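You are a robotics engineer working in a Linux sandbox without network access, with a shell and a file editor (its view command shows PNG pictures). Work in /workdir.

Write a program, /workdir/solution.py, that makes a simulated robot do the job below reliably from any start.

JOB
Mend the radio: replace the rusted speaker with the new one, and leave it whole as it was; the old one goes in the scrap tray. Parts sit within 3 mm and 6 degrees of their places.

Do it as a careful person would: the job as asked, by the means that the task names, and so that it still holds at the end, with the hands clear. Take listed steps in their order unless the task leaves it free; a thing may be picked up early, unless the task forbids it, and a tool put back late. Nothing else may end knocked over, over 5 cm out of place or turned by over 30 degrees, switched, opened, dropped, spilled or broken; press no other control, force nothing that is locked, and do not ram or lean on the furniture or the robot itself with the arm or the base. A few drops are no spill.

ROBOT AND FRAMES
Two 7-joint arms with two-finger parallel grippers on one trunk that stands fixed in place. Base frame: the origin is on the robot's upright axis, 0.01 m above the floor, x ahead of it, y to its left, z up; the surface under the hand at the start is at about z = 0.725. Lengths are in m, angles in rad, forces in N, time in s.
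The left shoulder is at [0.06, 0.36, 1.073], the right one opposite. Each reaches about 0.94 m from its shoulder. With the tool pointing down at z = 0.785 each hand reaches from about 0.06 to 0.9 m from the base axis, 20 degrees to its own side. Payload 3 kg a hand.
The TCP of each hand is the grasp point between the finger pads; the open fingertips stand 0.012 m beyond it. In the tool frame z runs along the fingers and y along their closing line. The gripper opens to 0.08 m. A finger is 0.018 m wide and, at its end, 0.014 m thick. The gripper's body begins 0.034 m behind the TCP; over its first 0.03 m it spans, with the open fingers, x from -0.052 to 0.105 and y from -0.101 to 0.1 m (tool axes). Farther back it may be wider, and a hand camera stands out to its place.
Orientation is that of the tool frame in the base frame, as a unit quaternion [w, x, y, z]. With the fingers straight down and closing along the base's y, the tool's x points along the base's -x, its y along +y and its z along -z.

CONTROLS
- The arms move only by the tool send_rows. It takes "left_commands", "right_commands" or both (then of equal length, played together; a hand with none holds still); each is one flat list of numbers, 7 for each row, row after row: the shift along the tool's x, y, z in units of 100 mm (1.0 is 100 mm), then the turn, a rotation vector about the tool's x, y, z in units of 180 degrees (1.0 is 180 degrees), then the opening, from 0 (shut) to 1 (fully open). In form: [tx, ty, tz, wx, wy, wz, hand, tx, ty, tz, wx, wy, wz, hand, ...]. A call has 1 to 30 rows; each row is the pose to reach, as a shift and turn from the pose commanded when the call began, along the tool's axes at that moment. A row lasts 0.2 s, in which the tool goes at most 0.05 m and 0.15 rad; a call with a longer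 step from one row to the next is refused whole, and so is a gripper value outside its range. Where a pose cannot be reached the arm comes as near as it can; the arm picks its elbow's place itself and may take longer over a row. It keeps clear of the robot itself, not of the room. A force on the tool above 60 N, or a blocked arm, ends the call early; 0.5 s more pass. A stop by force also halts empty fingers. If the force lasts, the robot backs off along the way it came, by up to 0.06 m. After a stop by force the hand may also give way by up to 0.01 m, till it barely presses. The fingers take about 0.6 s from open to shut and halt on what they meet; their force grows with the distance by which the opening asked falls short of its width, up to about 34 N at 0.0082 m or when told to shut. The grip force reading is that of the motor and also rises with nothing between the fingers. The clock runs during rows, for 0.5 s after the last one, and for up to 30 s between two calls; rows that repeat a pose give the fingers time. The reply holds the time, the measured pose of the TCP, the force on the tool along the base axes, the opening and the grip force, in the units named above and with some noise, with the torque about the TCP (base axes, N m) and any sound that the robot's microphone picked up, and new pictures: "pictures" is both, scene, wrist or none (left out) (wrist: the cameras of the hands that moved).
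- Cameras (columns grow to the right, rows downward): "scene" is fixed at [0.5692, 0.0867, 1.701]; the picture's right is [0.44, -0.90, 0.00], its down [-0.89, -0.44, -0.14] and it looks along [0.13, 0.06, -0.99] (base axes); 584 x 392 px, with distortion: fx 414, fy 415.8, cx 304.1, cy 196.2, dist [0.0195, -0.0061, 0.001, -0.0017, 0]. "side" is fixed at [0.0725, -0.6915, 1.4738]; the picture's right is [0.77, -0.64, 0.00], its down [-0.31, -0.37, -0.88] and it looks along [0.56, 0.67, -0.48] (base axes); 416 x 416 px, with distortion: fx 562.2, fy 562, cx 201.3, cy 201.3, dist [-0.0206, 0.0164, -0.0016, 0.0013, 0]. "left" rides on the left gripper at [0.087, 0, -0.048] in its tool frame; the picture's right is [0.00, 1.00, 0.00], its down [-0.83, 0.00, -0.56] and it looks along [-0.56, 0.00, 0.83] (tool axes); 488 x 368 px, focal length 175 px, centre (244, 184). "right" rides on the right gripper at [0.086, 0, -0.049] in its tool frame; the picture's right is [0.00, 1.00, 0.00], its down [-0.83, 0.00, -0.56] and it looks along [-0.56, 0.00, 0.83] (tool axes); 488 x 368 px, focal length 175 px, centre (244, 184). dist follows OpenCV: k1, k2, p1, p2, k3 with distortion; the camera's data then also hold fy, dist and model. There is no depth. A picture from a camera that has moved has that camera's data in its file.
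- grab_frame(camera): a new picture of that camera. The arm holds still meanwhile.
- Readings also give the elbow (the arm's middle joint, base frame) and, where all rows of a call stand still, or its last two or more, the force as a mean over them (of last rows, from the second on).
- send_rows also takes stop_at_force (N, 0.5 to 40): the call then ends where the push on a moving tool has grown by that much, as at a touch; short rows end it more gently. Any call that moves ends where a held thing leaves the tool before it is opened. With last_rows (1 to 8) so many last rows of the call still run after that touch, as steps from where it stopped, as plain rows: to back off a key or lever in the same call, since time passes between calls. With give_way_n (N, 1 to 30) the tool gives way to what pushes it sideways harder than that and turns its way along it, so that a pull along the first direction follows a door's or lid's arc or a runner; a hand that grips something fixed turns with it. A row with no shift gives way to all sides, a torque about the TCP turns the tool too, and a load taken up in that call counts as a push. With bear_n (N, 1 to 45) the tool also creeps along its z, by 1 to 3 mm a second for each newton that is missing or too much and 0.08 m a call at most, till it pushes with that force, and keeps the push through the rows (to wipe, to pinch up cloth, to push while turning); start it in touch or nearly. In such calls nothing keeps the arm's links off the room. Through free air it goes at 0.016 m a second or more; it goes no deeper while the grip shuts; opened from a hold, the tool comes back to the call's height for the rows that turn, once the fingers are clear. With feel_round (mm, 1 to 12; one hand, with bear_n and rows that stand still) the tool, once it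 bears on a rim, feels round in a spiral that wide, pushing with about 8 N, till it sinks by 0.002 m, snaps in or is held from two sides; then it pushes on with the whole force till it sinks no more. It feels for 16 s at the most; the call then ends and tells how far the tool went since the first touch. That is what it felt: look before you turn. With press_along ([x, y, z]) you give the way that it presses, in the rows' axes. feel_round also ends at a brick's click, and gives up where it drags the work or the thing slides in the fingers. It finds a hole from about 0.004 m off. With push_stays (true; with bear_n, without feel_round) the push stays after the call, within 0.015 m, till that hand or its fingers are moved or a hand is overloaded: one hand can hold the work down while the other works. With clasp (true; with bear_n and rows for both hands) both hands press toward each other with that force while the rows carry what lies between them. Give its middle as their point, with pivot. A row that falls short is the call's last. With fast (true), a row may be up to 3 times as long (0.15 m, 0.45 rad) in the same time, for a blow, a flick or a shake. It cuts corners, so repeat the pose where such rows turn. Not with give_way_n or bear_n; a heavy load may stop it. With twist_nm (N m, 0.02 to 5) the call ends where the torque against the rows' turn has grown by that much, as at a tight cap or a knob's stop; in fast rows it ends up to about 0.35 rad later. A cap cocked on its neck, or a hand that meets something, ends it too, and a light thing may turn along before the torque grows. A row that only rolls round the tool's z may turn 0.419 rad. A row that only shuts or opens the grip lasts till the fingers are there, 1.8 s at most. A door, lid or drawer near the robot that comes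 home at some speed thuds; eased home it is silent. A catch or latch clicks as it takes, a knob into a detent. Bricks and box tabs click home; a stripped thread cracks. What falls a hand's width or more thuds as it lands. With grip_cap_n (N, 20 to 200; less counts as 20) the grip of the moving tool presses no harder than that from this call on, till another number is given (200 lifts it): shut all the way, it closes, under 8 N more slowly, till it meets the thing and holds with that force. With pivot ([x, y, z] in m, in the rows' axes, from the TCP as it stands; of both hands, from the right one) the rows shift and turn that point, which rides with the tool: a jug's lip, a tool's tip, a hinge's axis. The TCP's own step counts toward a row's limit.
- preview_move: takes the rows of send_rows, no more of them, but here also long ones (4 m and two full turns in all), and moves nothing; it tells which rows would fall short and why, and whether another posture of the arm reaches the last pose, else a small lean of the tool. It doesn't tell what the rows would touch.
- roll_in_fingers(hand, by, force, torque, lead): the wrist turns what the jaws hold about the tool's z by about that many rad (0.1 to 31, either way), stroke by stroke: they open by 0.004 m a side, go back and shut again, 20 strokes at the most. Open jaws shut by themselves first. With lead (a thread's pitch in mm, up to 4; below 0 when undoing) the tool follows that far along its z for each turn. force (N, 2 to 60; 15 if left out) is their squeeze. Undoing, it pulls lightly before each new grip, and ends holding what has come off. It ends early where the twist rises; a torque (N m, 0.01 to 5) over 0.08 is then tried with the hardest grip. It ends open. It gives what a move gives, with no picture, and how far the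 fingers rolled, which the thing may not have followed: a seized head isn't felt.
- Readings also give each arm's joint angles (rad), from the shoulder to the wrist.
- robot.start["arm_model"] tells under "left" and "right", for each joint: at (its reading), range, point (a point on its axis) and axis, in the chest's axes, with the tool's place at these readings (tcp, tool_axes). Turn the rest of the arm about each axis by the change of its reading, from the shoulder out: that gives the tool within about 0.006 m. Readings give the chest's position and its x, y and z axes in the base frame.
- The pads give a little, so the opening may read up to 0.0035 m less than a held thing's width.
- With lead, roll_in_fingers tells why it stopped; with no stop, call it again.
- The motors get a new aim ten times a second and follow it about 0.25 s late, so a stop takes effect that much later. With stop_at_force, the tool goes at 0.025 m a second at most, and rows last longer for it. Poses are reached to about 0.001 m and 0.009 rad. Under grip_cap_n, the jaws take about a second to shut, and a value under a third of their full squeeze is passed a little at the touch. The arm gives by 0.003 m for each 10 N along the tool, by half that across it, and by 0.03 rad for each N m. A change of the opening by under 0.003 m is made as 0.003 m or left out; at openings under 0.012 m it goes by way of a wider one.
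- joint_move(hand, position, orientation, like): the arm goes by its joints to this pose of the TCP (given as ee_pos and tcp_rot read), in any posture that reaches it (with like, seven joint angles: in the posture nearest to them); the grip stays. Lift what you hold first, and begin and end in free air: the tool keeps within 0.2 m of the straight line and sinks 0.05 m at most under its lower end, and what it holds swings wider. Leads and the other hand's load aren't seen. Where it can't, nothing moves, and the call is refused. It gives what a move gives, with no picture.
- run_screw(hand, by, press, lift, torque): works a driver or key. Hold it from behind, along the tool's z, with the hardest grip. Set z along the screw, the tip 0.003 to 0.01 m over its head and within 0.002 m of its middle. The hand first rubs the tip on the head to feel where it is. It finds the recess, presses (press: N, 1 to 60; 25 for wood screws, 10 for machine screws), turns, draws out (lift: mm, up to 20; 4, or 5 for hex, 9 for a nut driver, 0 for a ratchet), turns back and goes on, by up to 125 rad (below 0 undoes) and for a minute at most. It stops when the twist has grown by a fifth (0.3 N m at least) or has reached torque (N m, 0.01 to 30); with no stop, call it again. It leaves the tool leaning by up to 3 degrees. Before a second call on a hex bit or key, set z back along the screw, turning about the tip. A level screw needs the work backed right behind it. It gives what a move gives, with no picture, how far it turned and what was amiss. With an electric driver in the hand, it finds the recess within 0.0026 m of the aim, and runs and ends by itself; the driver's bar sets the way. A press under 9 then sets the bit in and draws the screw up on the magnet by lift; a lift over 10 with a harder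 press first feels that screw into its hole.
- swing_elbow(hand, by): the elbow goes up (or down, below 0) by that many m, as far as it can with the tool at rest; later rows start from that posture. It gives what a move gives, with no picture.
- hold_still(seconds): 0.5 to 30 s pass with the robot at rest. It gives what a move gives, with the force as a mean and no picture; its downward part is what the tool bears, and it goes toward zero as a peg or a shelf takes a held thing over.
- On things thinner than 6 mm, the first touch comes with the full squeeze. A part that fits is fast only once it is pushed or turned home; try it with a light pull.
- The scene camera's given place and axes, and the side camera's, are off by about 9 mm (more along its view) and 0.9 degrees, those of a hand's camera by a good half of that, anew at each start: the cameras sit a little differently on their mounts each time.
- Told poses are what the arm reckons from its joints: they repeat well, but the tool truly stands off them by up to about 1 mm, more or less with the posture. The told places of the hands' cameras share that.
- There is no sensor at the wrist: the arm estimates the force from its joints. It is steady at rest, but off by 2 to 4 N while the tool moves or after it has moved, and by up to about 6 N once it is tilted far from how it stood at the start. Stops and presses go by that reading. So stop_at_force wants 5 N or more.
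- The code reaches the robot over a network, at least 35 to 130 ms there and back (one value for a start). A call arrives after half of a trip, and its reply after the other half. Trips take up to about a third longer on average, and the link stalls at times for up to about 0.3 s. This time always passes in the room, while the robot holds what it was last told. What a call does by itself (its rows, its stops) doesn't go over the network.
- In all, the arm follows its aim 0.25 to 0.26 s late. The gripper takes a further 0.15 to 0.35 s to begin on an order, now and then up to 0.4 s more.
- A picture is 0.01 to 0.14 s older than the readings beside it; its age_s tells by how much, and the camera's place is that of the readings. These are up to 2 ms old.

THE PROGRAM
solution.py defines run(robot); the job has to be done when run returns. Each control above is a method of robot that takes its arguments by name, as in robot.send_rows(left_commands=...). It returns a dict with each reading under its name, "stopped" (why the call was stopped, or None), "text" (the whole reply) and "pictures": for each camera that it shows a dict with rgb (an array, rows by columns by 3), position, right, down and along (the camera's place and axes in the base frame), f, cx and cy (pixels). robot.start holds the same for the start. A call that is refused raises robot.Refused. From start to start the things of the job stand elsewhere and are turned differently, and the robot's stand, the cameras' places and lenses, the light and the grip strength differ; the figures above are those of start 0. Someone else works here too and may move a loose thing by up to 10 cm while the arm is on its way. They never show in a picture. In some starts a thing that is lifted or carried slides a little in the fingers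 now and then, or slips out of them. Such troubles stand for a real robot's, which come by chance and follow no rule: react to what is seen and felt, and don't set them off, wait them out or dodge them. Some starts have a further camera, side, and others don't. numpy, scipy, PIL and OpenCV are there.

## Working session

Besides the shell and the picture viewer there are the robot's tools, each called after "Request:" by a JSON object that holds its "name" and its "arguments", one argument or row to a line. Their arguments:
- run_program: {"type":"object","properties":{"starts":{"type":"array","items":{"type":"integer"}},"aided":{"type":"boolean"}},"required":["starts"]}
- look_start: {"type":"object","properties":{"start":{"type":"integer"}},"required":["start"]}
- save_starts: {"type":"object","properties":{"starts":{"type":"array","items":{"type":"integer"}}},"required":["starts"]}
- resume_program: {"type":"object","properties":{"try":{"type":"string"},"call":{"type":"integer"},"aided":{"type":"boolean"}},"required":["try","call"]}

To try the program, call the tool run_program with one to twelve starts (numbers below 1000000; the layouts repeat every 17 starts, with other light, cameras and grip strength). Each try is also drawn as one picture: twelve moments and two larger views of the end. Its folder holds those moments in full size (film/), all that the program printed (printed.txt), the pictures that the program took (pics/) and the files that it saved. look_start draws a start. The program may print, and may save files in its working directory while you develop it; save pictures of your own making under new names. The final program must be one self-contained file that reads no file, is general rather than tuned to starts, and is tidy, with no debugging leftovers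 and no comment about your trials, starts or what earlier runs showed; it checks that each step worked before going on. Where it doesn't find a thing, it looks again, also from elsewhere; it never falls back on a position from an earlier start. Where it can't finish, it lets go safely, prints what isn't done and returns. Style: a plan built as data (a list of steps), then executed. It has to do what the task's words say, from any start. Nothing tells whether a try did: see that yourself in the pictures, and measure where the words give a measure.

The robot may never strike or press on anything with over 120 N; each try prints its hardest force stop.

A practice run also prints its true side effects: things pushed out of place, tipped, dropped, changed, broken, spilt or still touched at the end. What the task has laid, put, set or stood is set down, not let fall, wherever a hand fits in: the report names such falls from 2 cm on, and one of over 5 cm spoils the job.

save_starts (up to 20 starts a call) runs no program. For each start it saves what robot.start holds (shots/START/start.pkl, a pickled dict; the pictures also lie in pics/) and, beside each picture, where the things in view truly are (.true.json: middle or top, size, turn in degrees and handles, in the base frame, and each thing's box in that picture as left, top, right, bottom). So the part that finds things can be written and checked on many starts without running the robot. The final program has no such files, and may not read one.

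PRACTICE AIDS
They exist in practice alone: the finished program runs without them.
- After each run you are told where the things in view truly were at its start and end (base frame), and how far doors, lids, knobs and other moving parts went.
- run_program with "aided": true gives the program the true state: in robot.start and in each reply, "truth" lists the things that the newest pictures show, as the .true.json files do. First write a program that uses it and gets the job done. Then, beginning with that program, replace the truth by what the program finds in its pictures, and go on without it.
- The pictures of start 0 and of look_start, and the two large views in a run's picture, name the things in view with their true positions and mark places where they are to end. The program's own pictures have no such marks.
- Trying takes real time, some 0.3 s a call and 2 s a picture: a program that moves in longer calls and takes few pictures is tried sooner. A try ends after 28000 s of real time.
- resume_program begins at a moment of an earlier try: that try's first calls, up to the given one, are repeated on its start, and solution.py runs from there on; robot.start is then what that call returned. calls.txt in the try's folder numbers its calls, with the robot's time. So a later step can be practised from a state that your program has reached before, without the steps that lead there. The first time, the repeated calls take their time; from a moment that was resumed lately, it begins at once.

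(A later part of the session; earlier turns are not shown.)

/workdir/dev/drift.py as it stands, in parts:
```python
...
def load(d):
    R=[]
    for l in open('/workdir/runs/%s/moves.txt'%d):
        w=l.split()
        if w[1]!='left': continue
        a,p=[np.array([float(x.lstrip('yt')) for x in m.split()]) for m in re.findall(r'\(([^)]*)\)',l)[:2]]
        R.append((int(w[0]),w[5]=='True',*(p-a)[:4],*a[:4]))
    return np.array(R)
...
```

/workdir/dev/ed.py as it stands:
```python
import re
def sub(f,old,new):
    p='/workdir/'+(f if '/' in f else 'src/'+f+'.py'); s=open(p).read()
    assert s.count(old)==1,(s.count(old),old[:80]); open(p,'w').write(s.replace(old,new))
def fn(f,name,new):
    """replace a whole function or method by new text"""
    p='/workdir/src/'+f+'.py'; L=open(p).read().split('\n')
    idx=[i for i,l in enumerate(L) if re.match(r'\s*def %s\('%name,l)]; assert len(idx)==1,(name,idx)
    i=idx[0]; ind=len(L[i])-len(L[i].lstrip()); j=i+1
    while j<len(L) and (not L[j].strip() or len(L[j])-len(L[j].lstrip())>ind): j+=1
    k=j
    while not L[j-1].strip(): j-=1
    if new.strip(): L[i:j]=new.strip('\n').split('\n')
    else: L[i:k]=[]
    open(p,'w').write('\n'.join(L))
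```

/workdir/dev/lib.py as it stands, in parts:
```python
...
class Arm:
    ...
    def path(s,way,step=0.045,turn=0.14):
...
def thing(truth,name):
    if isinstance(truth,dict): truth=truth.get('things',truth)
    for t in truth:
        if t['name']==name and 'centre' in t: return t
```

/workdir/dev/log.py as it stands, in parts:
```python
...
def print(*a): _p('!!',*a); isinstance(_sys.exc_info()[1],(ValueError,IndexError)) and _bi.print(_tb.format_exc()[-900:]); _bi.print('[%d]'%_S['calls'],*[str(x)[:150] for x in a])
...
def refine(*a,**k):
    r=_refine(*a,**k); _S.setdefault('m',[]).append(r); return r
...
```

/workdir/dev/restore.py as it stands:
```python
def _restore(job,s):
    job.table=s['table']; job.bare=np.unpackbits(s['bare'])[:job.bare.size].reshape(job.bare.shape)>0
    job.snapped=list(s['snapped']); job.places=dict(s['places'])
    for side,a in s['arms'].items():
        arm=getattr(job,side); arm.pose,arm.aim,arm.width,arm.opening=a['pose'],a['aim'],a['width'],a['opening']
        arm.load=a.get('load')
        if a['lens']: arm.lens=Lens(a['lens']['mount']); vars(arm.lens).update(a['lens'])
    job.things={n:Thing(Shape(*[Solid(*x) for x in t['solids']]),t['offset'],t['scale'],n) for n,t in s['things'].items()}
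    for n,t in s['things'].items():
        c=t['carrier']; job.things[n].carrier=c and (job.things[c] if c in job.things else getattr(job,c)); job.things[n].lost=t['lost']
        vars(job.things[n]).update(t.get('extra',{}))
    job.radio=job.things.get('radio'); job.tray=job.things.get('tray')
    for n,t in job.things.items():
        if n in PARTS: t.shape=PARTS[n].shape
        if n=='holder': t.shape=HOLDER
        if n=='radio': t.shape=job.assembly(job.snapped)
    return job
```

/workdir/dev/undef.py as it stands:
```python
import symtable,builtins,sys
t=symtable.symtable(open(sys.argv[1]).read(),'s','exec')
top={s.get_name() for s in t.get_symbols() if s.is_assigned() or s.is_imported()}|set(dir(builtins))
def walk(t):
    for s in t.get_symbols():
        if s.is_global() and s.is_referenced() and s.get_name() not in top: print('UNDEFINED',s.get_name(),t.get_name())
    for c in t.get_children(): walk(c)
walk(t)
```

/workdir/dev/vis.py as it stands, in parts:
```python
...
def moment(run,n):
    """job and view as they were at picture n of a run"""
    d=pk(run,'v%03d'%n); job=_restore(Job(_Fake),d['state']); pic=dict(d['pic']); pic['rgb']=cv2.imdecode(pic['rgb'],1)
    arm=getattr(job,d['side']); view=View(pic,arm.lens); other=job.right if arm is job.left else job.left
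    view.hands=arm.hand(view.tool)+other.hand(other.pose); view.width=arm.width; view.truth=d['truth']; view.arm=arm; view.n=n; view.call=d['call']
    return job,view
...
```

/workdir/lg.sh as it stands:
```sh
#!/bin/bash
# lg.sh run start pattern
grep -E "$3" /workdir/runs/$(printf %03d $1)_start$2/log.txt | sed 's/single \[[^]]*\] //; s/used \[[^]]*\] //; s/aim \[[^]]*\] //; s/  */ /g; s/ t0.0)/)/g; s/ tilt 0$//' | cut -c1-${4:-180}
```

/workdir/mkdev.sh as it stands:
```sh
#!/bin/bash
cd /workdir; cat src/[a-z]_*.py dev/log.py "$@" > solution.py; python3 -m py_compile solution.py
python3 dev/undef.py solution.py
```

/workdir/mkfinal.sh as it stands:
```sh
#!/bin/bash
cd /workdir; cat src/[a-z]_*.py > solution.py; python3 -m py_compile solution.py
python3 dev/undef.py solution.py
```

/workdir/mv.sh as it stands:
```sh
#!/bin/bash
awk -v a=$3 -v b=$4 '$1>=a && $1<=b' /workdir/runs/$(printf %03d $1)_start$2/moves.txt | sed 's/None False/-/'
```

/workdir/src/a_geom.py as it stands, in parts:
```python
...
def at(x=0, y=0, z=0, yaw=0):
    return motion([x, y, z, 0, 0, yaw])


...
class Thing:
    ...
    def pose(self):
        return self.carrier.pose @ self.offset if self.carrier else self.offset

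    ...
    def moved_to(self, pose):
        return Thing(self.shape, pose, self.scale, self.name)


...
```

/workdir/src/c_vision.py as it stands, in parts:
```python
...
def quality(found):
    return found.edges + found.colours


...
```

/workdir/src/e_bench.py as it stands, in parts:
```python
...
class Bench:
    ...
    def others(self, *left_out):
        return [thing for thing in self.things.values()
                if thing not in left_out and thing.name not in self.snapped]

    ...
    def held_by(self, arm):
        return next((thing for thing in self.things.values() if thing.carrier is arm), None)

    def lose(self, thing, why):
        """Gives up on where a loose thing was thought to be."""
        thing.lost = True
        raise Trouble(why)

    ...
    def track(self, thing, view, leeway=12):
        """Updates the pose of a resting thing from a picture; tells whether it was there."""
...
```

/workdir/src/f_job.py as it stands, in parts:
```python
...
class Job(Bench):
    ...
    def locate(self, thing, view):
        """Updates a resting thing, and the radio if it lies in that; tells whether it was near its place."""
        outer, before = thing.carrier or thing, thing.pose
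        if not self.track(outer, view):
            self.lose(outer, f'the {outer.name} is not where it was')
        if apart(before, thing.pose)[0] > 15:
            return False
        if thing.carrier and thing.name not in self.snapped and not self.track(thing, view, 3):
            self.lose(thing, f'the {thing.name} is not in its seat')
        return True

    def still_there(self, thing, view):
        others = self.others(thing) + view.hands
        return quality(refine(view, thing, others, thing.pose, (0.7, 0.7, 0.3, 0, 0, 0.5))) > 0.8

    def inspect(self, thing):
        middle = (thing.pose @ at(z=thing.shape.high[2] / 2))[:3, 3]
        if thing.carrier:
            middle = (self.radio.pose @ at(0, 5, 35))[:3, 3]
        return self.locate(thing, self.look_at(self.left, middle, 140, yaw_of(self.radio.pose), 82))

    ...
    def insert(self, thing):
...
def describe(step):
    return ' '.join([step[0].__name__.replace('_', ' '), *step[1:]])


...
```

```bash
cd /workdir && cp bak/final_24of24.py solution.py; ./lg.sh 77 908431 'held|track.*radio|text:.*limit|!!|STEP put in (chassis|battery|clip)|measure' 150 | awk '$1>400 || /!!|limit|measure/' | head -40; ./lg.sh 77 1016 'battery' 160 | head -12
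```

```text
 37 !! still v16 new speaker False e0.00 c0.00 TRUE d[52.8 37.7 -0.3] yaw+0.0
 70 == STEP measure again t=114 real 86 cpu 10 rss 382 302
 148 text: ['heard: pop', 'stopped in row 1 (left hand): the force on the tool passed its limit at 85 N (the readings are from after the stop); the co
 299 !! put in ring: the ring clings to a finger
 306 !! put in ring: the ring clings to a finger
 405 == STEP put in battery t=631 real 517 cpu 22 rss 382 357
 407 track v72 radio True (691.3 83.5 736.7 y-10.5) joint [ 0.55 -1.42 -0.09] e0.65 c0.88 e0.76 c0.94 TRUE d[0.5 0.3 0.2] yaw+0.5
 417 held v75 battery wide [-0.77 0.16 0.09] e0.80 c0.88 e0.79 c0.88 TRUE d[-0.1 -0.6 0.6] yaw+0.4
 417 track v75 radio True (691.4 83.3 736.7 y-10.6) joint [ 0.06 -0.19 -0.08] e0.78 c0.58 e0.78 c0.58 TRUE d[0.6 0.1 0.2] yaw+0.4
 420 let_go battery (687.0 59.9 770.2 y-10.6) held at [ 0.22 0.54 1.05 0.02 -0.15 0.06] push -0.6
 426 track v76 radio True (691.4 84.4 736.7 y-10.5) joint [-0.21 1.13 0.13] e0.55 c0.84 e0.80 c0.92 TRUE d[-0.6 0.3 0.2] yaw+0.5
 435 == STEP put in clip t=683 real 557 cpu 24 rss 397 358
 437 track v77 radio True (691.2 85.0 736.7 y-10.4) joint [-0.25 0.48 0.04] e0.52 c0.91 e0.73 c0.93 TRUE d[ 0.2 -0.2 0.2] yaw+0.6
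 447 held v80 clip wide [ 0.04 -0.59 -0.02] e0.99 c0.69 e0.99 c0.68 TRUE d[-0. -0.5 0.8] yaw+0.6
 447 track v80 radio True (691.4 84.9 736.7 y-10.5) joint [ 0.2 -0.05 -0.01] e0.80 c0.94 e0.80 c0.94 TRUE d[ 0.4 -0.3 0.2] yaw+0.5
 453 let_go clip (697.6 118.4 786.9 y-10.5) held at [ 0.67 -0.2 1.32 -0.05 -0.05 0.02] push 3.5
 459 track v81 radio True (691.3 84.8 736.7 y-10.4) joint [-0.09 -0.06 0.03] e0.61 c0.45 e0.72 c0.85 TRUE d[0.3 0.7 0.2] yaw+0.6
 466 track v82 radio True (691.5 84.4 736.7 y-10.3) joint [ 0.29 -0.4 0.14] e0.45 c0.46 e0.79 c0.66 TRUE d[0.4 0.3 0.2] yaw-0.3
 474 held v84 radio wide [-9.14 1.1 0.01] e0.71 c0.24 e0.62 c0.20 TRUE d[-0.1 0.1 0.1] yaw-0.1
 477 let_go radio (807.0 122.3 744.7 y-8.9) held at [ 0.47 0.14 -0.19 0.06 -0.27 -0.01] push -1.8
 483 track v85 radio True (807.5 123.1 744.7 y-8.9) joint [0.37 0.88 0.06] e0.44 c0.80 e0.81 c0.83 TRUE d[0.2 0.2 0.2] yaw+0.1
 484 !! The radio is mended.
 31 PLACES radio(692.0 80.0 731.4 y-6.4) battery(644.0 -64.0 731.4 y-6.4)
 108 == STEP take out battery t=181 real 151 cpu 12 rss 342 295
 122 grasp battery right (34, 4.7, 58, 90, 41) dw -1.2 off [ 0.08 -0.19 0.15]
 140 POP battery -23.3
 142 let_go battery (684.3 -72.0 731.4 y-6.1) held at [-0.02 -0.47 2.26 -2.85 0. -0.04] push -0.1
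 147 track v28 battery True (686.6 -75.7 731.4 y-6.9) joint [ 2.72 -3.35 -0.77] e0.10 c0.37 e0.36 c0.87 TRUE d[ 1.6 -4.7 0.4] yaw-0.9
 363 == STEP put in battery t=599 real 490 cpu 22 rss 401 307
 367 track v69 battery True (685.8 -70.3 731.4 y-6.2) joint [-1.49 5.25 0.69] e0.06 c0.65 e0.58 c0.95 TRUE d[0.8 0.7 0.4] yaw-0.2
 370 still v70 battery True e0.64 c0.85 TRUE d[0.8 0.7 0.4] yaw-0.2
 372 grasp battery left (0, 5, 58, -90, 0) dw -1.2 off [ 0.31 -0.18 -0.01]
 375 held v71 battery wide [-0.94 -0.02 0.38] e0.78 c0.86 e0.78 c0.86 TRUE d[ 0.3 -0.1 0.7] yaw+0.8
 378 lower_into battery True touch at [-0.11 -0.15 1.07 0.24 -0.04 -0.19]
```

```bash
cd /workdir && ./mv.sh 77 908431 128 152 | sed -E 's/ j .*//; s/ y-?[0-9.]+ t/ t/g' | cut -c1-170; ./lg.sh 77 908431 'POP|STEP take out' 100; echo; ./mv.sh 72 287 120 129 | sed -E 's/ j .*//; s/ y-?[0-9.]+ t/ t/g' | cut -c1-170; echo; ./mv.sh 72 289 160 167 | sed -E 's/ j .*//; s/ y-?[0-9.]+ t/ t/g' | cut -c1-170
```

```text
128 right strain 1 - aim (694.7 96.5 792.4 t41.0) pose (694.8 96.7 790.4 t41.0) F 3 0 -5.9 w 55.1 | (698.8 121.3 800.9 t40.0) F -4 1 15
129 left strain 3 - aim (697.5 121.1 791.4 t40.0) pose (698.9 121.3 800.8 t40.2) F -3 -1 21.7 w 0.0
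130 right strain 1 - aim (695.3 96.4 794.9 t41.0) pose (694.8 96.6 790.4 t41.0) F 4 2 -9.5 w 55.1 | (698.9 121.3 800.9 t40.1) F -4 -0 22
131 left strain 2 - aim (696.8 120.6 788.8 t40.0) pose (698.8 121.2 800.8 t40.2) F -3 1 25.9 w 0.0 | (694.8 96.5 790.4 t41.0) F 4 2 -10
132 left strain 1 - aim (696.2 120.2 787.5 t40.0) pose (698.8 121.1 800.8 t40.0) F -2 1 27.6 w 0.0 | (694.8 96.4 790.4 t41.0) F 4 2 -9
133 right strain 1 - aim (695.8 96.4 797.8 t41.0) pose (694.8 96.4 790.4 t41.0) F 2 1 -14.7 w 55.1 | (698.8 121.1 800.8 t40.0) F -2 1 28
134 left strain 3 - aim (695.8 119.8 784.3 t40.0) pose (698.9 121.0 800.8 t40.1) F -5 2 34.4 w 0.0 | (694.9 96.3 790.4 t41.0) F 3 1 -15
135 right strain 1 - aim (696.2 96.1 800.4 t41.0) pose (694.8 95.8 790.3 t41.0) F 5 2 -20.4 w 55.1 | (698.9 120.7 800.9 t40.1) F -5 1 35
136 left strain 3 - aim (695.0 119.1 780.5 t40.0) pose (699.0 120.4 800.9 t40.1) F -6 3 43.3 w 0.0 | (694.9 95.5 790.2 t41.0) F 5 1 -21
137 right strain 1 - aim (696.9 95.7 803.1 t41.0) pose (695.0 95.3 790.3 t41.0) F 5 1 -25.6 w 55.1 | (699.1 120.2 800.9 t40.1) F -6 2 43
138 left strain 3 - aim (694.0 118.6 777.1 t40.0) pose (699.2 120.2 800.6 t40.1) F -5 2 51.5 w 0.0 | (695.0 95.2 790.5 t41.0) F 5 1 -26
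139 right strain 1 - aim (697.5 95.3 804.9 t41.0) pose (695.1 95.1 790.5 t41.0) F 5 3 -27.4 w 55.1 | (699.2 120.1 800.6 t40.1) F -5 2 51
140 right strain 1 - aim (698.2 95.2 806.5 t41.0) pose (695.2 95.0 790.6 t40.9) F 3 1 -30.1 w 55.1 | (699.3 120.0 800.6 t40.1) F -5 1 52
141 right strain 1 - aim (698.6 94.8 807.7 t41.0) pose (695.2 94.9 790.6 t40.9) F 4 1 -31.9 w 55.1 | (699.3 119.9 800.6 t40.1) F -5 1 51
142 right strain 1 - aim (699.1 94.4 808.5 t41.0) pose (695.5 94.6 790.5 t40.9) F 4 3 -33.6 w 55.1 | (699.4 119.7 800.6 t40.1) F -5 1 52
143 right strain 1 - aim (699.6 94.2 809.2 t41.0) pose (695.6 94.4 790.5 t40.9) F 4 3 -35.2 w 55.1 | (699.3 119.5 800.8 t40.1) F -4 0 52
144 right strain 1 - aim (700.1 94.0 809.9 t41.0) pose (695.7 94.4 790.6 t40.8) F 2 1 -34.9 w 55.1 | (699.4 119.5 800.8 t40.2) F -4 0 52
145 right strain 1 - aim (700.3 93.4 810.6 t41.0) pose (696.0 93.8 790.7 t40.8) F 3 3 -37.1 w 55.1 | (699.5 118.8 800.9 t40.2) F -3 -1 51
146 right strain 1 - aim (700.7 93.3 811.3 t41.0) pose (696.1 93.7 790.9 t40.6) F 2 3 -38.3 w 55.1 | (699.6 118.7 801.0 t40.2) F -3 -0 52
147 right strain 1 - aim (700.9 93.0 812.0 t41.0) pose (696.2 93.6 790.9 t40.6) F 2 3 -38.2 w 55.1 | (699.7 118.6 801.0 t40.2) F -3 -1 52
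149 right pull 1 - aim (694.2 96.7 792.9 t41.0) pose (693.3 96.8 790.7 t40.8) F -2 -1 -2.1 w 55.1
150 left pull_off 1 - aim (698.5 122.0 802.6 t40.0) pose (698.5 122.5 802.2 t40.1) F 2 -1 -1.0 w 0.0
151 left open_to 2 - aim (698.5 122.2 802.4 t40.1) pose (698.6 122.5 802.1 t40.1) F 2 -1 -1.1 w 10.1
152 left advance 6 - aim (701.9 144.5 829.1 t40.1) pose (701.5 144.6 829.0 t40.1) F -0 -1 -0.8 w 10.1
 78 == STEP take out clip t=125 real 94 cpu 11 rss 382 302
 107 POP clip -4.6
 114 == STEP take out battery t=183 real 145 cpu 12 rss 382 302
 154 POP battery -38.3
 161 == STEP take out chassis t=250 real 215 cpu 13 rss 382 302
 192 POP chassis -24.0
 199 == STEP take out can t=316 real 275 cpu 13 rss 382 302
 214 == STEP take out board t=339 real 291 cpu 14 rss 382 302
 229 == STEP take out ring t=366 real 310 cpu 15 rss 382 302

120 left strain 1 - aim (691.9 119.7 776.7 t40.0) pose (697.2 121.9 797.0 t40.1) F -3 3 42.7 w 0.0 | (693.8 96.0 787.7 t41.1) F 3 -3 -18
121 right strain 1 - aim (695.5 95.5 796.6 t41.1) pose (693.8 96.0 787.7 t41.1) F 4 0 -22.2 w 53.3 | (697.2 121.8 797.0 t40.1) F -3 3 43
122 left strain 3 - aim (691.4 119.2 773.2 t40.0) pose (697.2 121.7 797.1 t40.1) F -5 5 51.9 w 0.0 | (693.8 95.8 787.7 t41.1) F 5 0 -23
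123 right strain 1 - aim (696.2 95.0 798.4 t41.1) pose (693.8 95.7 787.7 t41.1) F 5 0 -23.7 w 53.3 | (697.2 121.6 797.1 t40.1) F -5 4 52
124 right strain 1 - aim (696.9 94.6 800.0 t41.1) pose (693.8 95.6 787.7 t41.1) F 5 2 -27.5 w 53.3 | (697.2 121.5 797.1 t40.1) F -5 4 52
125 right strain 1 - aim (697.6 94.3 801.0 t41.1) pose (694.1 95.7 787.9 t40.9) F -1 -1 -31.6 w 53.3 | (697.6 121.3 797.2 t40.2) F -3 2 51
127 right pull 2 - aim (692.5 96.5 796.9 t40.9) pose (690.4 95.9 790.8 t40.4) F 5 -0 4.4 w 53.3
128 left pull_off 1 - aim (696.5 122.3 799.0 t39.9) pose (696.3 122.6 798.5 t39.8) F -0 1 1.1 w 0.0
129 left open_to 2 - aim (696.4 122.3 798.9 t39.9) pose (696.2 122.3 798.6 t39.8) F -0 1 1.4 w 10.1

160 left strain 1 - aim (705.4 135.0 793.6 t36.0) pose (700.6 133.9 778.8 t36.0) F 4 -1 -32.7 w 25.9 | (694.3 101.1 776.0 t36.9) F -6 -5 50
161 left strain 1 - aim (706.1 135.4 794.3 t36.0) pose (700.9 134.1 778.7 t36.0) F 2 -1 -32.3 w 25.9 | (694.5 101.3 776.0 t37.0) F -5 -4 49
162 right strain 1 - aim (687.9 100.0 745.3 t36.0) pose (694.6 101.4 776.0 t37.0) F -5 -4 51.0 w 53.9 | (701.0 134.2 778.7 t36.0) F 3 -1 -32
163 left strain 1 - aim (706.6 135.8 795.0 t36.0) pose (701.0 134.2 778.8 t36.0) F 2 -1 -34.9 w 25.9 | (694.6 101.4 776.0 t37.1) F -2 -2 50
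165 left pull 1 - aim (700.3 132.5 784.1 t36.1) pose (701.1 133.2 784.0 t36.3) F 3 -1 1.9 w 25.9
166 right pull_off 1 - aim (693.6 100.2 777.9 t36.0) pose (693.5 99.6 777.7 t35.9) F -0 -1 -2.4 w 53.8
167 right open_to 2 - aim (693.5 100.1 777.8 t36.0) pose (693.2 99.9 777.5 t35.9) F -1 -2 -2.6 w 62.8
```

```bash
cd /workdir && cat dev/pops.py; for r in 069 070 071 072 073 077; do grep -h "POP battery" runs/${r}_*/log.txt | awk '{printf "%s ", $NF}'; done; echo; for r in 069 070 071 072 073 077; do grep -h "POP chassis" runs/${r}_*/log.txt | awk '{printf "%s ", $NF}'; done; echo;  for r in 069 070 071 072 073 077; do grep -h "POP clip" runs/${r}_*/log.txt | awk '{printf "%s ", $NF}'; done
```

```text
import glob,re,sys
import numpy as np
for f in sorted(glob.glob('/workdir/runs/%s*/moves.txt'%sys.argv[1])):
    L=open(f).read().split('\n')
    for i,l in enumerate(L):
        if ' pull_off' in l and 'pull_off' not in L[i-1] and ' strain' in L[i-1]:
            side=l.split()[1]
            rows=[x for x in L[i-6:i] if ' %s strain'%side in x and '|' in x]
            def P(x):
                g=re.findall(r'\((-?[\d.]+) (-?[\d.]+) (-?[\d.]+) y(-?[\d.]+)',x); return np.array(g,float)
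            if len(rows)<2: continue
            a,b=P(rows[-2]),P(rows[-1])
            yaw=np.radians(a[1,3]+(-90 if side=='right' else 90)); ey=np.array([-np.sin(yaw),np.cos(yaw)])
            w=float(re.search(r' w ([\d.]+)',rows[-1])[1])
            F=re.findall(r'F (\S+ \S+ \S+)',rows[-2])
            print(f[14:26],side,'w %.1f gap %.1f'%(w,(a[2,:2]-a[1,:2])@ey),'jump %.1f'%(b[1,2]-a[1,2]),'dy %.1f'%((b[1,:2]-a[1,:2])@ey),'holder d',(b[2,:3]-a[2,:3]).round(1),F)
-29.8 -32.1 -32.2 -34.3 -36.1 -31.5 -31.0 -30.6 -10.4 -33.1 -29.7 -20.3 -25.7 -9.6 -12.4 -11.0 -12.1 -12.0 -33.0 -16.4 -3.2 -27.0 -12.1 -31.6 -17.4 -27.9 -28.1 -6.7 -27.3 -10.4 -5.7 -8.5 -8.9 -31.2 -19.4 -7.5 -6.8 -14.9 -34.7 -23.3 -38.3 
-30.2 -21.7 -35.6 -12.5 -3.1 -12.2 -4.6 -0.9 -2.6 -7.2 -30.8 -4.9 -6.5 -11.1 -1.0 -11.9 -12.3 -17.4 -8.2 -17.7 -30.0 -8.8 -30.9 -31.2 -3.2 -1.2 -7.8 -25.1 -16.2 -21.1 -1.7 -33.1 -1.0 -23.7 -31.1 -5.8 -29.5 -18.4 -24.0 
-1.3 -38.0 -1.9 -7.6 -1.4 -1.4 -7.0 -0.9 -5.8 -1.5 -1.1 -24.8 -2.3 -31.5 -2.9 -5.8 -4.1 -1.0 -1.8 -19.2 -3.0 -1.4 -38.9 -1.3 -1.3 -3.3 -31.7 -1.4 -1.3 -29.1 -0.9 -19.1 0.0 -4.0 -1.0 -11.7 -29.9 -13.4 -2.2 -1.1 -18.1 -4.6 
```

```bash
cd /workdir/dev && cat > t22.py <<'EOF'
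from vis import *
import collections
cases=collections.defaultdict(list)
for f in sorted(glob.glob('/workdir/runs/07[0-3]_*/log.txt')+glob.glob('/workdir/runs/05[78]_start25[39]/log.txt')):
    run=tuple(map(int,re.search(r'(\d+)_start(\d+)',f).groups())); got=set()
    for l in open(f):
        m=re.search(r'held +v(\d+) (chassis|battery|board|can) +wide',l)
        if m and m[2] not in got: got.add(m[2]); cases[m[2]].append((run,int(m[1])))
for k,v in cases.items():
    same,moved=[],[]
    for run,n in (v if k in('chassis','battery') else v[:10]):
        job,view=moment(run,n); r=job.radio; others=job.others(r)+view.hands
        q=lambda p: quality(refine(view,r.moved_to(p),others,p,(0.7,0.7,0.3,0,0,0.5)))
        same.append(q(r.pose)); moved.append([q(r.pose@at(*d)) for d in ((0,30),(0,-30),(30,0),(-30,0),(0,60),(0,-60))])
    print(k,len(same),'same',np.percentile(same,[0,10,50]),'moved max',np.max(moved,0))
EOF
python3 t22.py
```

```text
board 10 same [1.42 1.52 1.69] moved max [0.81 0.87 0.49 0.57 0.62 0.58]
can 10 same [1.35 1.45 1.56] moved max [0.91 0.9  0.62 0.35 0.71 0.5 ]
chassis 33 same [1.04 1.06 1.2 ] moved max [0.55 0.89 0.71 0.42 0.51 0.91]
battery 33 same [0.95 1.   1.26] moved max [1.08 0.75 0.49 0.56 1.17 0.37]
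```

```bash
cd /workdir && cat > tmp/e.py <<'EOF'
import sys
sys.path.insert(0,'/workdir/dev')
from ed import *
sub('f_job', """        if not self.track(outer, view):
            self.lose(outer,""", """        if not (self.track(outer, view) or self.half_hidden(outer, view)):
            self.misses['sight', outer.name] += 1
            self.lose(outer,""")
sub('f_job', """    def inspect(self, thing):""", '''    def half_hidden(self, thing, view):
        """Tells whether a thing that keeps getting lost from sight merely shows poorly behind the load."""
        often_lost = self.misses['sight', thing.name] > 1
        return often_lost and self.held_by(self.left) and self.still_there(thing, view)

    def inspect(self, thing):''')
EOF
python3 tmp/e.py; cat > dev/x_hidden.py <<'EOF'
_track_h = Job.track
def _track_hidden(self, thing, view, leeway=12):
    held = self.held_by(self.left)
    if thing is self.radio and held and held.name == 'chassis':
        thing.sightings = []
        return False
    return _track_h(self, thing, view, leeway)
Job.track = _track_hidden
EOF
cat mkres.sh; ./lg.sh 77 1016 'STEP put in chassis'; N=$(./lg.sh 77 1016 'STEP put in chassis' | awk '{print $1}'); ./mkres.sh runs/077_start1016 $N 'put in chassis' 1 dev/x_hidden.py; echo $N
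```

```text
#!/bin/bash
# mkres.sh RUNDIR CALL 'first step' NSTEPS [extra.py]
cd /workdir
python3 - "$@" <<'PY' > tmp/res.py
import sys,base64,zlib
d,c,first,n=sys.argv[1:5]
b=base64.b64encode(zlib.compress(open('runs/%s/s%03d.pkl'%(d,int(c)),'rb').read())).decode()
print(open('dev/restore.py').read())
print('''
def _run(robot):
    import base64,zlib
    job=_restore(Job(robot),_pk.loads(zlib.decompress(base64.b64decode(%r))))
    k=[describe(s) for s in PLAN].index(%r)
    for step in PLAN[k:k+%s]:
        if not attempt(job,step): return print('FAILED',describe(step))
    print('done')
'''%(b,first,n))
PY
./mkdev.sh tmp/res.py "${@:5}"
 334 == STEP put in chassis t=546 real 450 cpu 21 rss 401 299
334Traceback (most recent call last):
  File "<stdin>", line 3, in <module>
FileNotFoundError: [Errno 2] No such file or directory: 'runs/runs/077_start1016/s334.pkl'
```

```bash
cd /workdir && ./mkres.sh 077_start1016 334 'put in chassis' 1 dev/x_hidden.py
```

```text
(no output)
```

Request:
{"name": "resume_program", "arguments": {
  "try": "077_start1016",
  "call": 334,
  "aided": true
}}

```text
start 1016: the program ran to its end; ended at 725 s after 90 calls; force stops 0; side effects: mend case was pushed out of place; picture: runs/078_start1016/film.png
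truly, at the start (base frame, m): new speaker middle [0.861, -0.05, 0.738], turned -109.0 degrees; radio chassis middle [0.822, 0.173, 0.782], turned -96.0 degrees; flat battery pack middle [0.819, 0.147, 0.784], turned -96.0 degrees; belt clip middle [0.826, 0.209, 0.8], turned -96.0 degrees; scrap tray top [0.746, 0.402, 0.735], turned -96.0 degrees; log book middle [0.595, -0.296, 0.74], turned -92.0 degrees; scrap tray middle [0.746, 0.402, 0.742], turned -96.0 degrees; radio housing middle [0.827, 0.228, 0.77], turned -96.0 degrees
truly, at the end (base frame, m): new speaker middle [0.69, 0.046, 0.741], turned -109.0 degrees; circuit board middle [0.694, 0.078, 0.754], turned -96.0 degrees; radio chassis middle [0.694, 0.077, 0.774], turned -96.0 degrees; flat battery pack middle [0.685, -0.071, 0.74], turned -96.0 degrees; belt clip middle [0.628, 0.2, 0.737], turned -96.0 degrees; rusted speaker middle [0.745, 0.401, 0.742], turned -90.0 degrees; scrap tray top [0.748, 0.402, 0.735], turned -96.0 degrees; radio housing middle [0.698, 0.132, 0.761], turned -96.0 degrees; yellow t-shirt middle [0.77, -0.444, 0.735], its own corners (two of the hem, then the upper outer ends) [[1.01, -0.19, 0.732], [0.956, -0.685, 0.732], [0.606, -0.796, 0.734], [0.948, -0.165, 0.734]], the middle of its top edge [0.893, -0.546, 0.737], 61% lying open; log book middle [0.595, -0.296, 0.74], turned -92.0 degrees; scrap tray middle [0.748, 0.402, 0.742], turned -96.0 degrees; torch middle [0.747, -0.795, 0.774], turned -96.0 degrees
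[13] put in chassis: the radio is not where it was
[43] put in chassis: the radio is not where it was
[90] done
calls 90 pics 21 sim 725 real 145
```

```bash
cd /workdir && ./mkfinal.sh; awk 'length>110' solution.py; diff bak/final_24of24.py solution.py; md5sum solution.py; cp solution.py bak/final_b.py; cp -r src bak/14
```

```text
1554c1554,1555
<         if not self.track(outer, view):
---
>         if not (self.track(outer, view) or self.half_hidden(outer, view)):
>             self.misses['sight', outer.name] += 1
1564a1566,1570
> 
>     def half_hidden(self, thing, view):
>         """Tells whether a thing that keeps getting lost from sight merely shows poorly behind the load."""
>         often_lost = self.misses['sight', thing.name] > 1
>         return often_lost and self.held_by(self.left) and self.still_there(thing, view)
06da72babeb6a93184fdaef623eea569  solution.py
```

Request:
{"name": "run_program", "arguments": {
  "starts": [2001,2002,2003,2004,2005,2006,2007,2008]
}}

```text
start 2001: the program ran to its end; ended at 894 s after 537 calls; force stops 3, the hardest at 116 N; side effects: none; picture: runs/079_start2001/film.png
truly, at the start (base frame, m): new speaker middle [0.651, 0.037, 0.742], turned -125.0 degrees; radio chassis middle [0.79, 0.207, 0.787], turned -92.0 degrees; flat battery pack middle [0.789, 0.181, 0.789], turned -92.0 degrees; belt clip middle [0.791, 0.245, 0.805], turned -92.0 degrees; scrap tray top [0.698, 0.431, 0.739], turned -92.0 degrees; log book middle [0.599, -0.277, 0.744], turned -88.0 degrees; scrap tray middle [0.698, 0.431, 0.746], turned -92.0 degrees
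truly, at the end (base frame, m): new speaker middle [0.789, 0.175, 0.754], turned -125.0 degrees; radio chassis middle [0.79, 0.208, 0.787], turned -92.0 degrees; flat battery pack middle [0.79, 0.182, 0.789], turned -92.0 degrees; belt clip middle [0.791, 0.245, 0.805], turned -92.0 degrees; rusted speaker middle [0.699, 0.429, 0.746], turned -91.0 degrees; scrap tray top [0.698, 0.431, 0.739], turned -92.0 degrees; scrap tray middle [0.698, 0.431, 0.746], turned -92.0 degrees; yellow t-shirt middle [0.784, -0.412, 0.74], its own corners (two of the hem, then the upper outer ends) [[1.004, -0.14, 0.737], [0.988, -0.638, 0.737], [0.648, -0.775, 0.738], [0.941, -0.12, 0.738]], the middle of its top edge [0.915, -0.504, 0.741], 61% lying open; log book middle [0.599, -0.277, 0.744], turned -88.0 degrees; radio housing middle [0.791, 0.264, 0.775], turned -92.0 degrees; torch middle [0.788, -0.763, 0.784], turned -92.0 degrees; earpiece case middle [0.868, -0.756, 0.747], turned -92.0 degrees
take out battery: the battery does not come off
take out battery: the load slipped in the right hand
put in new speaker: stopped in row 2 (left hand): the force on the tool passed its limit at 60 N (the readings are from after the stop); the commanded pose is now the measured one
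The radio is mended.

start 2002: the program ran to its end; ended at 699 s after 433 calls; force stops 0; side effects: none; picture: runs/079_start2002/film.png
truly, at the start (base frame, m): new speaker middle [0.861, -0.05, 0.738], turned -109.0 degrees; radio chassis middle [0.822, 0.173, 0.782], turned -96.0 degrees; flat battery pack middle [0.819, 0.147, 0.784], turned -96.0 degrees; belt clip middle [0.826, 0.209, 0.8], turned -96.0 degrees; scrap tray top [0.746, 0.402, 0.735], turned -96.0 degrees; log book middle [0.595, -0.296, 0.74], turned -92.0 degrees; scrap tray middle [0.746, 0.402, 0.742], turned -96.0 degrees; radio housing middle [0.827, 0.228, 0.77], turned -96.0 degrees
truly, at the end (base frame, m): new speaker middle [0.819, 0.141, 0.749], turned -107.0 degrees; radio chassis middle [0.822, 0.173, 0.782], turned -96.0 degrees; flat battery pack middle [0.819, 0.147, 0.784], turned -96.0 degrees; belt clip middle [0.826, 0.209, 0.8], turned -96.0 degrees; rusted speaker middle [0.747, 0.399, 0.742], turned -90.0 degrees; scrap tray top [0.746, 0.402, 0.735], turned -96.0 degrees; scrap tray middle [0.746, 0.402, 0.742], turned -96.0 degrees; yellow t-shirt middle [0.77, -0.444, 0.735], its own corners (two of the hem, then the upper outer ends) [[1.01, -0.19, 0.732], [0.956, -0.685, 0.732], [0.606, -0.796, 0.732], [0.948, -0.165, 0.733]], the middle of its top edge [0.893, -0.546, 0.737], 61% lying open; log book middle [0.595, -0.296, 0.74], turned -92.0 degrees; radio housing middle [0.826, 0.228, 0.77], turned -96.0 degrees
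The radio is mended.

start 2003: the program ran to its end; ended at 792 s after 447 calls; force stops 1, the hardest at 60 N; side effects: none; picture: runs/079_start2003/film.png
truly, at the start (base frame, m): new speaker middle [0.641, 0.07, 0.75], turned -82.0 degrees; radio chassis middle [0.786, 0.219, 0.795], turned -92.0 degrees; flat battery pack middle [0.785, 0.193, 0.797], turned -92.0 degrees; belt clip middle [0.788, 0.256, 0.813], turned -92.0 degrees; scrap tray top [0.695, 0.443, 0.747], turned -92.0 degrees; scrap tray middle [0.695, 0.443, 0.755], turned -92.0 degrees
truly, at the end (base frame, m): new speaker middle [0.786, 0.187, 0.762], turned -81.0 degrees; radio chassis middle [0.787, 0.219, 0.795], turned -92.0 degrees; flat battery pack middle [0.786, 0.193, 0.797], turned -92.0 degrees; belt clip middle [0.788, 0.256, 0.813], turned -92.0 degrees; rusted speaker middle [0.695, 0.44, 0.754], turned -97.0 degrees; scrap tray top [0.695, 0.442, 0.747], turned -93.0 degrees; scrap tray middle [0.695, 0.442, 0.755], turned -93.0 degrees; yellow t-shirt middle [0.777, -0.4, 0.748], its own corners (two of the hem, then the upper outer ends) [[0.999, -0.13, 0.745], [0.979, -0.627, 0.745], [0.639, -0.762, 0.747], [0.936, -0.109, 0.746]], the middle of its top edge [0.907, -0.493, 0.749], 61% lying open; log book middle [0.593, -0.264, 0.752], turned -88.0 degrees; radio housing middle [0.787, 0.275, 0.783], turned -92.0 degrees; torch middle [0.779, -0.752, 0.786], turned -92.0 degrees; earpiece case middle [0.859, -0.745, 0.755], turned -92.0 degrees
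take out chassis: the load slipped in the left hand
put in new speaker: stopped in row 2 (left hand): the force on the tool passed its limit at 60 N (the readings are from after the stop); the commanded pose is now the measured one
put in chassis: the load slipped in the left hand
The radio is mended.

start 2004: the program ran to its end; ended at 717 s after 452 calls; force stops 0; side effects: none; picture: runs/079_start2004/film.png
truly, at the start (base frame, m): new speaker middle [0.735, -0.079, 0.741], turned -118.0 degrees; radio chassis middle [0.815, 0.149, 0.781], turned -96.0 degrees; flat battery pack middle [0.813, 0.126, 0.783], turned -96.0 degrees; belt clip middle [0.819, 0.182, 0.797], turned -96.0 degrees; scrap tray top [0.739, 0.378, 0.738], turned -96.0 degrees; scrap tray middle [0.739, 0.378, 0.745], turned -96.0 degrees; log book middle [0.589, -0.32, 0.743], turned -92.0 degrees; radio housing middle [0.819, 0.199, 0.77], turned -96.0 degrees
truly, at the end (base frame, m): new speaker middle [0.813, 0.121, 0.751], turned -119.0 degrees; radio chassis middle [0.816, 0.149, 0.781], turned -96.0 degrees; flat battery pack middle [0.813, 0.126, 0.783], turned -96.0 degrees; belt clip middle [0.819, 0.183, 0.797], turned -96.0 degrees; rusted speaker middle [0.738, 0.377, 0.744], turned -90.0 degrees; scrap tray top [0.739, 0.378, 0.738], turned -96.0 degrees; yellow t-shirt middle [0.764, -0.468, 0.739], its own corners (two of the hem, then the upper outer ends) [[1.003, -0.213, 0.736], [0.95, -0.708, 0.736], [0.601, -0.82, 0.737], [0.942, -0.188, 0.737]], the middle of its top edge [0.887, -0.569, 0.74], 61% lying open; log book middle [0.589, -0.32, 0.743], turned -92.0 degrees; scrap tray middle [0.739, 0.378, 0.745], turned -96.0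 degrees; radio housing middle [0.82, 0.199, 0.77], turned -96.0 degrees
The radio is mended.

start 2005: the program ran to its end; ended at 674 s after 404 calls; force stops 0; side effects: none; picture: runs/079_start2005/film.png
truly, at the start (base frame, m): new speaker middle [0.709, 0.02, 0.74], turned -65.0 degrees; radio chassis middle [0.774, 0.253, 0.784], turned -89.0 degrees; flat battery pack middle [0.774, 0.228, 0.786], turned -89.0 degrees; belt clip middle [0.774, 0.29, 0.801], turned -89.0 degrees; scrap tray top [0.671, 0.472, 0.737], turned -89.0 degrees; scrap tray middle [0.671, 0.472, 0.745], turned -89.0 degrees; log book middle [0.605, -0.239, 0.741], turned -85.0 degrees; radio housing middle [0.772, 0.308, 0.772], turned -89.0 degrees
truly, at the end (base frame, m): new speaker middle [0.775, 0.221, 0.751], turned -64.0 degrees; radio chassis middle [0.775, 0.253, 0.784], turned -89.0 degrees; flat battery pack middle [0.775, 0.227, 0.786], turned -89.0 degrees; belt clip middle [0.774, 0.289, 0.801], turned -90.0 degrees; scrap tray top [0.672, 0.472, 0.737], turned -89.0 degrees; scrap tray middle [0.672, 0.472, 0.745], turned -89.0 degrees; radio housing middle [0.773, 0.307, 0.772], turned -89.0 degrees; yellow t-shirt middle [0.796, -0.365, 0.738], its own corners (two of the hem, then the upper outer ends) [[1.004, -0.084, 0.735], [1.01, -0.582, 0.735], [0.676, -0.734, 0.736], [0.94, -0.066, 0.736]], the middle of its top edge [0.931, -0.451, 0.739], 61% lying open; log book middle [0.605, -0.239, 0.741], turned -85.0 degrees; torch middle [0.816, -0.716, 0.78], turned -89.0 degrees; earpiece case middle [0.896, -0.705, 0.744], turned -89.0 degrees
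The radio is mended.

start 2006: the program ran to its end; ended at 698 s after 434 calls; force stops 0; side effects: none; picture: runs/079_start2006/film.png
truly, at the start (base frame, m): new speaker middle [0.674, 0.047, 0.732], turned -121.0 degrees; radio chassis middle [0.806, 0.1, 0.772], turned -100.0 degrees; flat battery pack middle [0.802, 0.077, 0.774], turned -100.0 degrees; belt clip middle [0.813, 0.133, 0.787], turned -100.0 degrees; scrap tray top [0.748, 0.334, 0.729], turned -100.0 degrees; scrap tray middle [0.748, 0.334, 0.736], turned -100.0 degrees; log book middle [0.546, -0.35, 0.734], turned -96.0 degrees
truly, at the end (base frame, m): new speaker middle [0.801, 0.073, 0.742], turned -129.0 degrees; radio chassis middle [0.806, 0.1, 0.772], turned -100.0 degrees; flat battery pack middle [0.802, 0.078, 0.774], turned -100.0 degrees; belt clip middle [0.812, 0.133, 0.787], turned -100.0 degrees; rusted speaker middle [0.748, 0.332, 0.735], turned -90.0 degrees; scrap tray top [0.748, 0.334, 0.729], turned -100.0 degrees; yellow t-shirt middle [0.709, -0.511, 0.73], its own corners (two of the hem, then the upper outer ends) [[0.967, -0.276, 0.727], [0.876, -0.765, 0.727], [0.52, -0.85, 0.728], [0.908, -0.246, 0.728]], the middle of its top edge [0.824, -0.622, 0.731], 61% lying open; log book middle [0.546, -0.35, 0.734], turned -96.0 degrees; scrap tray middle [0.748, 0.334, 0.736], turned -100.0 degrees; radio housing middle [0.814, 0.15, 0.761], turned -100.0 degrees
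The radio is mended.

start 2007: the program ran to its end; ended at 723 s after 453 calls; force stops 0; side effects: none; picture: runs/079_start2007/film.png
truly, at the start (base frame, m): new speaker middle [0.667, 0.008, 0.735], turned -93.0 degrees; radio chassis middle [0.81, 0.151, 0.775], turned -96.0 degrees; flat battery pack middle [0.808, 0.129, 0.776], turned -96.0 degrees; belt clip middle [0.813, 0.184, 0.79], turned -96.0 degrees; scrap tray top [0.733, 0.38, 0.733], turned -96.0 degrees; log book middle [0.587, -0.319, 0.738], turned -92.0 degrees; scrap tray middle [0.733, 0.38, 0.741], turned -96.0 degrees
truly, at the end (base frame, m): new speaker middle [0.809, 0.124, 0.745], turned -94.0 degrees; radio chassis middle [0.811, 0.151, 0.775], turned -96.0 degrees; flat battery pack middle [0.808, 0.129, 0.776], turned -96.0 degrees; belt clip middle [0.814, 0.184, 0.79], turned -96.0 degrees; rusted speaker middle [0.733, 0.379, 0.739], turned -91.0 degrees; scrap tray top [0.733, 0.38, 0.733], turned -96.0 degrees; scrap tray middle [0.733, 0.38, 0.741], turned -96.0 degrees; yellow t-shirt middle [0.763, -0.466, 0.734], its own corners (two of the hem, then the upper outer ends) [[1.001, -0.209, 0.731], [0.951, -0.705, 0.731], [0.603, -0.819, 0.732], [0.94, -0.185, 0.732]], the middle of its top edge [0.888, -0.566, 0.735], 61% lying open; log book middle [0.587, -0.319, 0.738], turned -92.0 degrees; radio housing middle [0.814, 0.2, 0.764], turned -96.0 degrees; torch middle [0.744, -0.817, 0.775], turned -96.0 degrees; earpiece case middle [0.824, -0.815, 0.741], turned -96.0 degrees
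The radio is mended.

start 2008: the program ran to its end; ended at 719 s after 425 calls; force stops 0; side effects: none; picture: runs/079_start2008/film.png
truly, at the start (base frame, m): new speaker middle [0.824, -0.044, 0.743], turned -110.0 degrees; radio chassis middle [0.807, 0.122, 0.784], turned -99.0 degrees; flat battery pack middle [0.803, 0.098, 0.786], turned -99.0 degrees; belt clip middle [0.812, 0.156, 0.8], turned -99.0 degrees; scrap tray top [0.742, 0.355, 0.74], turned -99.0 degrees; log book middle [0.558, -0.335, 0.745], turned -95.0 degrees; scrap tray middle [0.742, 0.355, 0.747], turned -99.0 degrees; radio housing middle [0.814, 0.173, 0.773], turned -99.0 degrees
truly, at the end (base frame, m): new speaker middle [0.803, 0.093, 0.753], turned -111.0 degrees; radio chassis middle [0.807, 0.123, 0.784], turned -99.0 degrees; flat battery pack middle [0.804, 0.099, 0.786], turned -99.0 degrees; belt clip middle [0.813, 0.156, 0.8], turned -99.0 degrees; rusted speaker middle [0.742, 0.353, 0.747], turned -90.0 degrees; scrap tray top [0.742, 0.355, 0.74], turned -99.0 degrees; yellow t-shirt middle [0.725, -0.492, 0.741], its own corners (two of the hem, then the upper outer ends) [[0.977, -0.249, 0.738], [0.899, -0.741, 0.738], [0.545, -0.835, 0.739], [0.917, -0.221, 0.739]], the middle of its top edge [0.843, -0.599, 0.742], 61% lying open; log book middle [0.558, -0.335, 0.745], turned -95.0 degrees; scrap tray middle [0.742, 0.355, 0.747], turned -99.0 degrees; radio housing middle [0.814, 0.174, 0.773], turned -99.0 degrees
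The radio is mended.
```

```bash
cd /workdir && cat > tmp/x.py <<'EOF'
PLAN = PLAN[:[describe(s) for s in PLAN].index('put in board')]
EOF
./mkdev.sh tmp/x.py
```

```text
(no output)
```

Request:
{"name": "run_program", "arguments": {
  "starts": [2001,2003],
  "aided": true
}}

```text
start 2001: the program ran to its end; ended at 503 s after 306 calls; force stops 1, the hardest at 108 N; side effects: mend case was pushed out of place; picture: runs/080_start2001/film.png
truly, at the start (base frame, m): new speaker middle [0.651, 0.037, 0.742], turned -125.0 degrees; radio chassis middle [0.79, 0.207, 0.787], turned -92.0 degrees; flat battery pack middle [0.789, 0.181, 0.789], turned -92.0 degrees; belt clip middle [0.791, 0.245, 0.805], turned -92.0 degrees; scrap tray top [0.698, 0.431, 0.739], turned -92.0 degrees; log book middle [0.599, -0.277, 0.744], turned -88.0 degrees; scrap tray middle [0.698, 0.431, 0.746], turned -92.0 degrees
truly, at the end (base frame, m): new speaker middle [0.671, 0.08, 0.745], turned -124.0 degrees; speaker retainer middle [0.671, 0.08, 0.748], turned -92.0 degrees; circuit board middle [0.66, 0.768, 0.741], turned -92.0 degrees; shield can middle [0.764, 0.52, 0.741], turned -92.0 degrees; radio chassis middle [0.644, 0.592, 0.746], turned -92.0 degrees; flat battery pack middle [0.621, -0.056, 0.744], turned -91.0 degrees; belt clip middle [0.604, 0.432, 0.742], turned -92.0 degrees; rusted speaker middle [0.695, 0.43, 0.746], turned -90.0 degrees; scrap tray top [0.699, 0.431, 0.739], turned -92.0 degrees; radio housing middle [0.672, 0.167, 0.766], turned -91.0 degrees; radio service leaflet middle [0.966, 0.214, 0.863], turned -101.0 degrees; yellow t-shirt middle [0.784, -0.412, 0.74], its own corners (two of the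 hem, then the upper outer ends) [[1.004, -0.14, 0.737], [0.988, -0.638, 0.737], [0.648, -0.775, 0.738], [0.941, -0.12, 0.738]], the middle of its top edge [0.915, -0.504, 0.741], 61% lying open; log book middle [0.599, -0.277, 0.744], turned -88.0 degrees; scrap tray middle [0.699, 0.431, 0.746], turned -92.0 degrees; torch middle [0.788, -0.763, 0.784], turned -92.0 degrees; earpiece case middle [0.868, -0.756, 0.747], turned -92.0 degrees
[306] The radio is mended.
calls 306 pics 52 sim 503 real 516

start 2003: the program ran to its end; ended at 513 s after 286 calls; force stops 0; side effects: mend case was pushed out of place; picture: runs/080_start2003/film.png
truly, at the start (base frame, m): new speaker middle [0.641, 0.07, 0.75], turned -82.0 degrees; radio chassis middle [0.786, 0.219, 0.795], turned -92.0 degrees; flat battery pack middle [0.785, 0.193, 0.797], turned -92.0 degrees; belt clip middle [0.788, 0.256, 0.813], turned -92.0 degrees; scrap tray top [0.695, 0.443, 0.747], turned -92.0 degrees; scrap tray middle [0.695, 0.443, 0.755], turned -92.0 degrees
truly, at the end (base frame, m): new speaker middle [0.658, 0.096, 0.753], turned -81.0 degrees; speaker retainer middle [0.659, 0.097, 0.756], turned -107.0 degrees; circuit board middle [0.732, 0.592, 0.749], turned -93.0 degrees; shield can middle [0.603, 0.008, 0.749], turned -92.0 degrees; radio chassis middle [0.644, 0.6, 0.754], turned -92.0 degrees; flat battery pack middle [0.676, -0.024, 0.752], turned -92.0 degrees; belt clip middle [0.604, 0.441, 0.75], turned -92.0 degrees; rusted speaker middle [0.695, 0.44, 0.754], turned -90.0 degrees; scrap tray top [0.695, 0.443, 0.747], turned -92.0 degrees; radio housing middle [0.66, 0.184, 0.774], turned -92.0 degrees; yellow t-shirt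 middle [0.777, -0.4, 0.748], its own corners (two of the hem, then the upper outer ends) [[0.999, -0.13, 0.745], [0.979, -0.627, 0.745], [0.639, -0.762, 0.747], [0.936, -0.109, 0.746]], the middle of its top edge [0.907, -0.493, 0.749], 61% lying open; log book middle [0.593, -0.264, 0.752], turned -88.0 degrees; scrap tray middle [0.695, 0.443, 0.755], turned -92.0 degrees; radio service leaflet middle [1.057, 0.159, 0.866], turned -101.0 degrees; torch middle [0.779, -0.752, 0.786], turned -92.0 degrees; earpiece case middle [0.859, -0.745, 0.755], turned -92.0 degrees
[61] radio to work place: the radio came to rest too high
[286] The radio is mended.
calls 286 pics 56 sim 513 real 577
```

```bash
cd /workdir && cp bak/final_b.py solution.py; for s in 2001 2003; do ./lg.sh 80 $s 'text:.*limit|POP|STEP (take out (battery|chassis)|put in new)|scale|speaker True touch' 140; done
```

```text
 92 POP clip -0.1
 99 == STEP take out battery t=171 real 170 cpu 13 rss 381 308
 132 text: ['heard: pop', 'stopped in row 1 (left hand): the force on the tool passed its limit at 108 N (the readings are from after the st
 138 POP battery -37.8
 145 == STEP take out chassis t=238 real 246 cpu 14 rss 381 308
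 170 POP chassis -5.1
 258 == STEP put in new speaker t=434 real 451 cpu 18 rss 381 321
 274 lower_into new speaker True touch at [ 0.01 0.25 -0.17 0.01 -0.01 -0.2 ]
 101 POP clip -1.3
 108 == STEP take out battery t=203 real 201 cpu 27 rss 340 310
 129 POP battery -5.0
 136 == STEP take out chassis t=254 real 313 cpu 28 rss 340 310
 163 POP chassis -13.8
 241 == STEP put in new speaker t=443 real 508 cpu 32 rss 340 310
 256 lower_into new speaker True touch at [ 0.34 -0.27 0.04 0. -0.02 -0.01]
```

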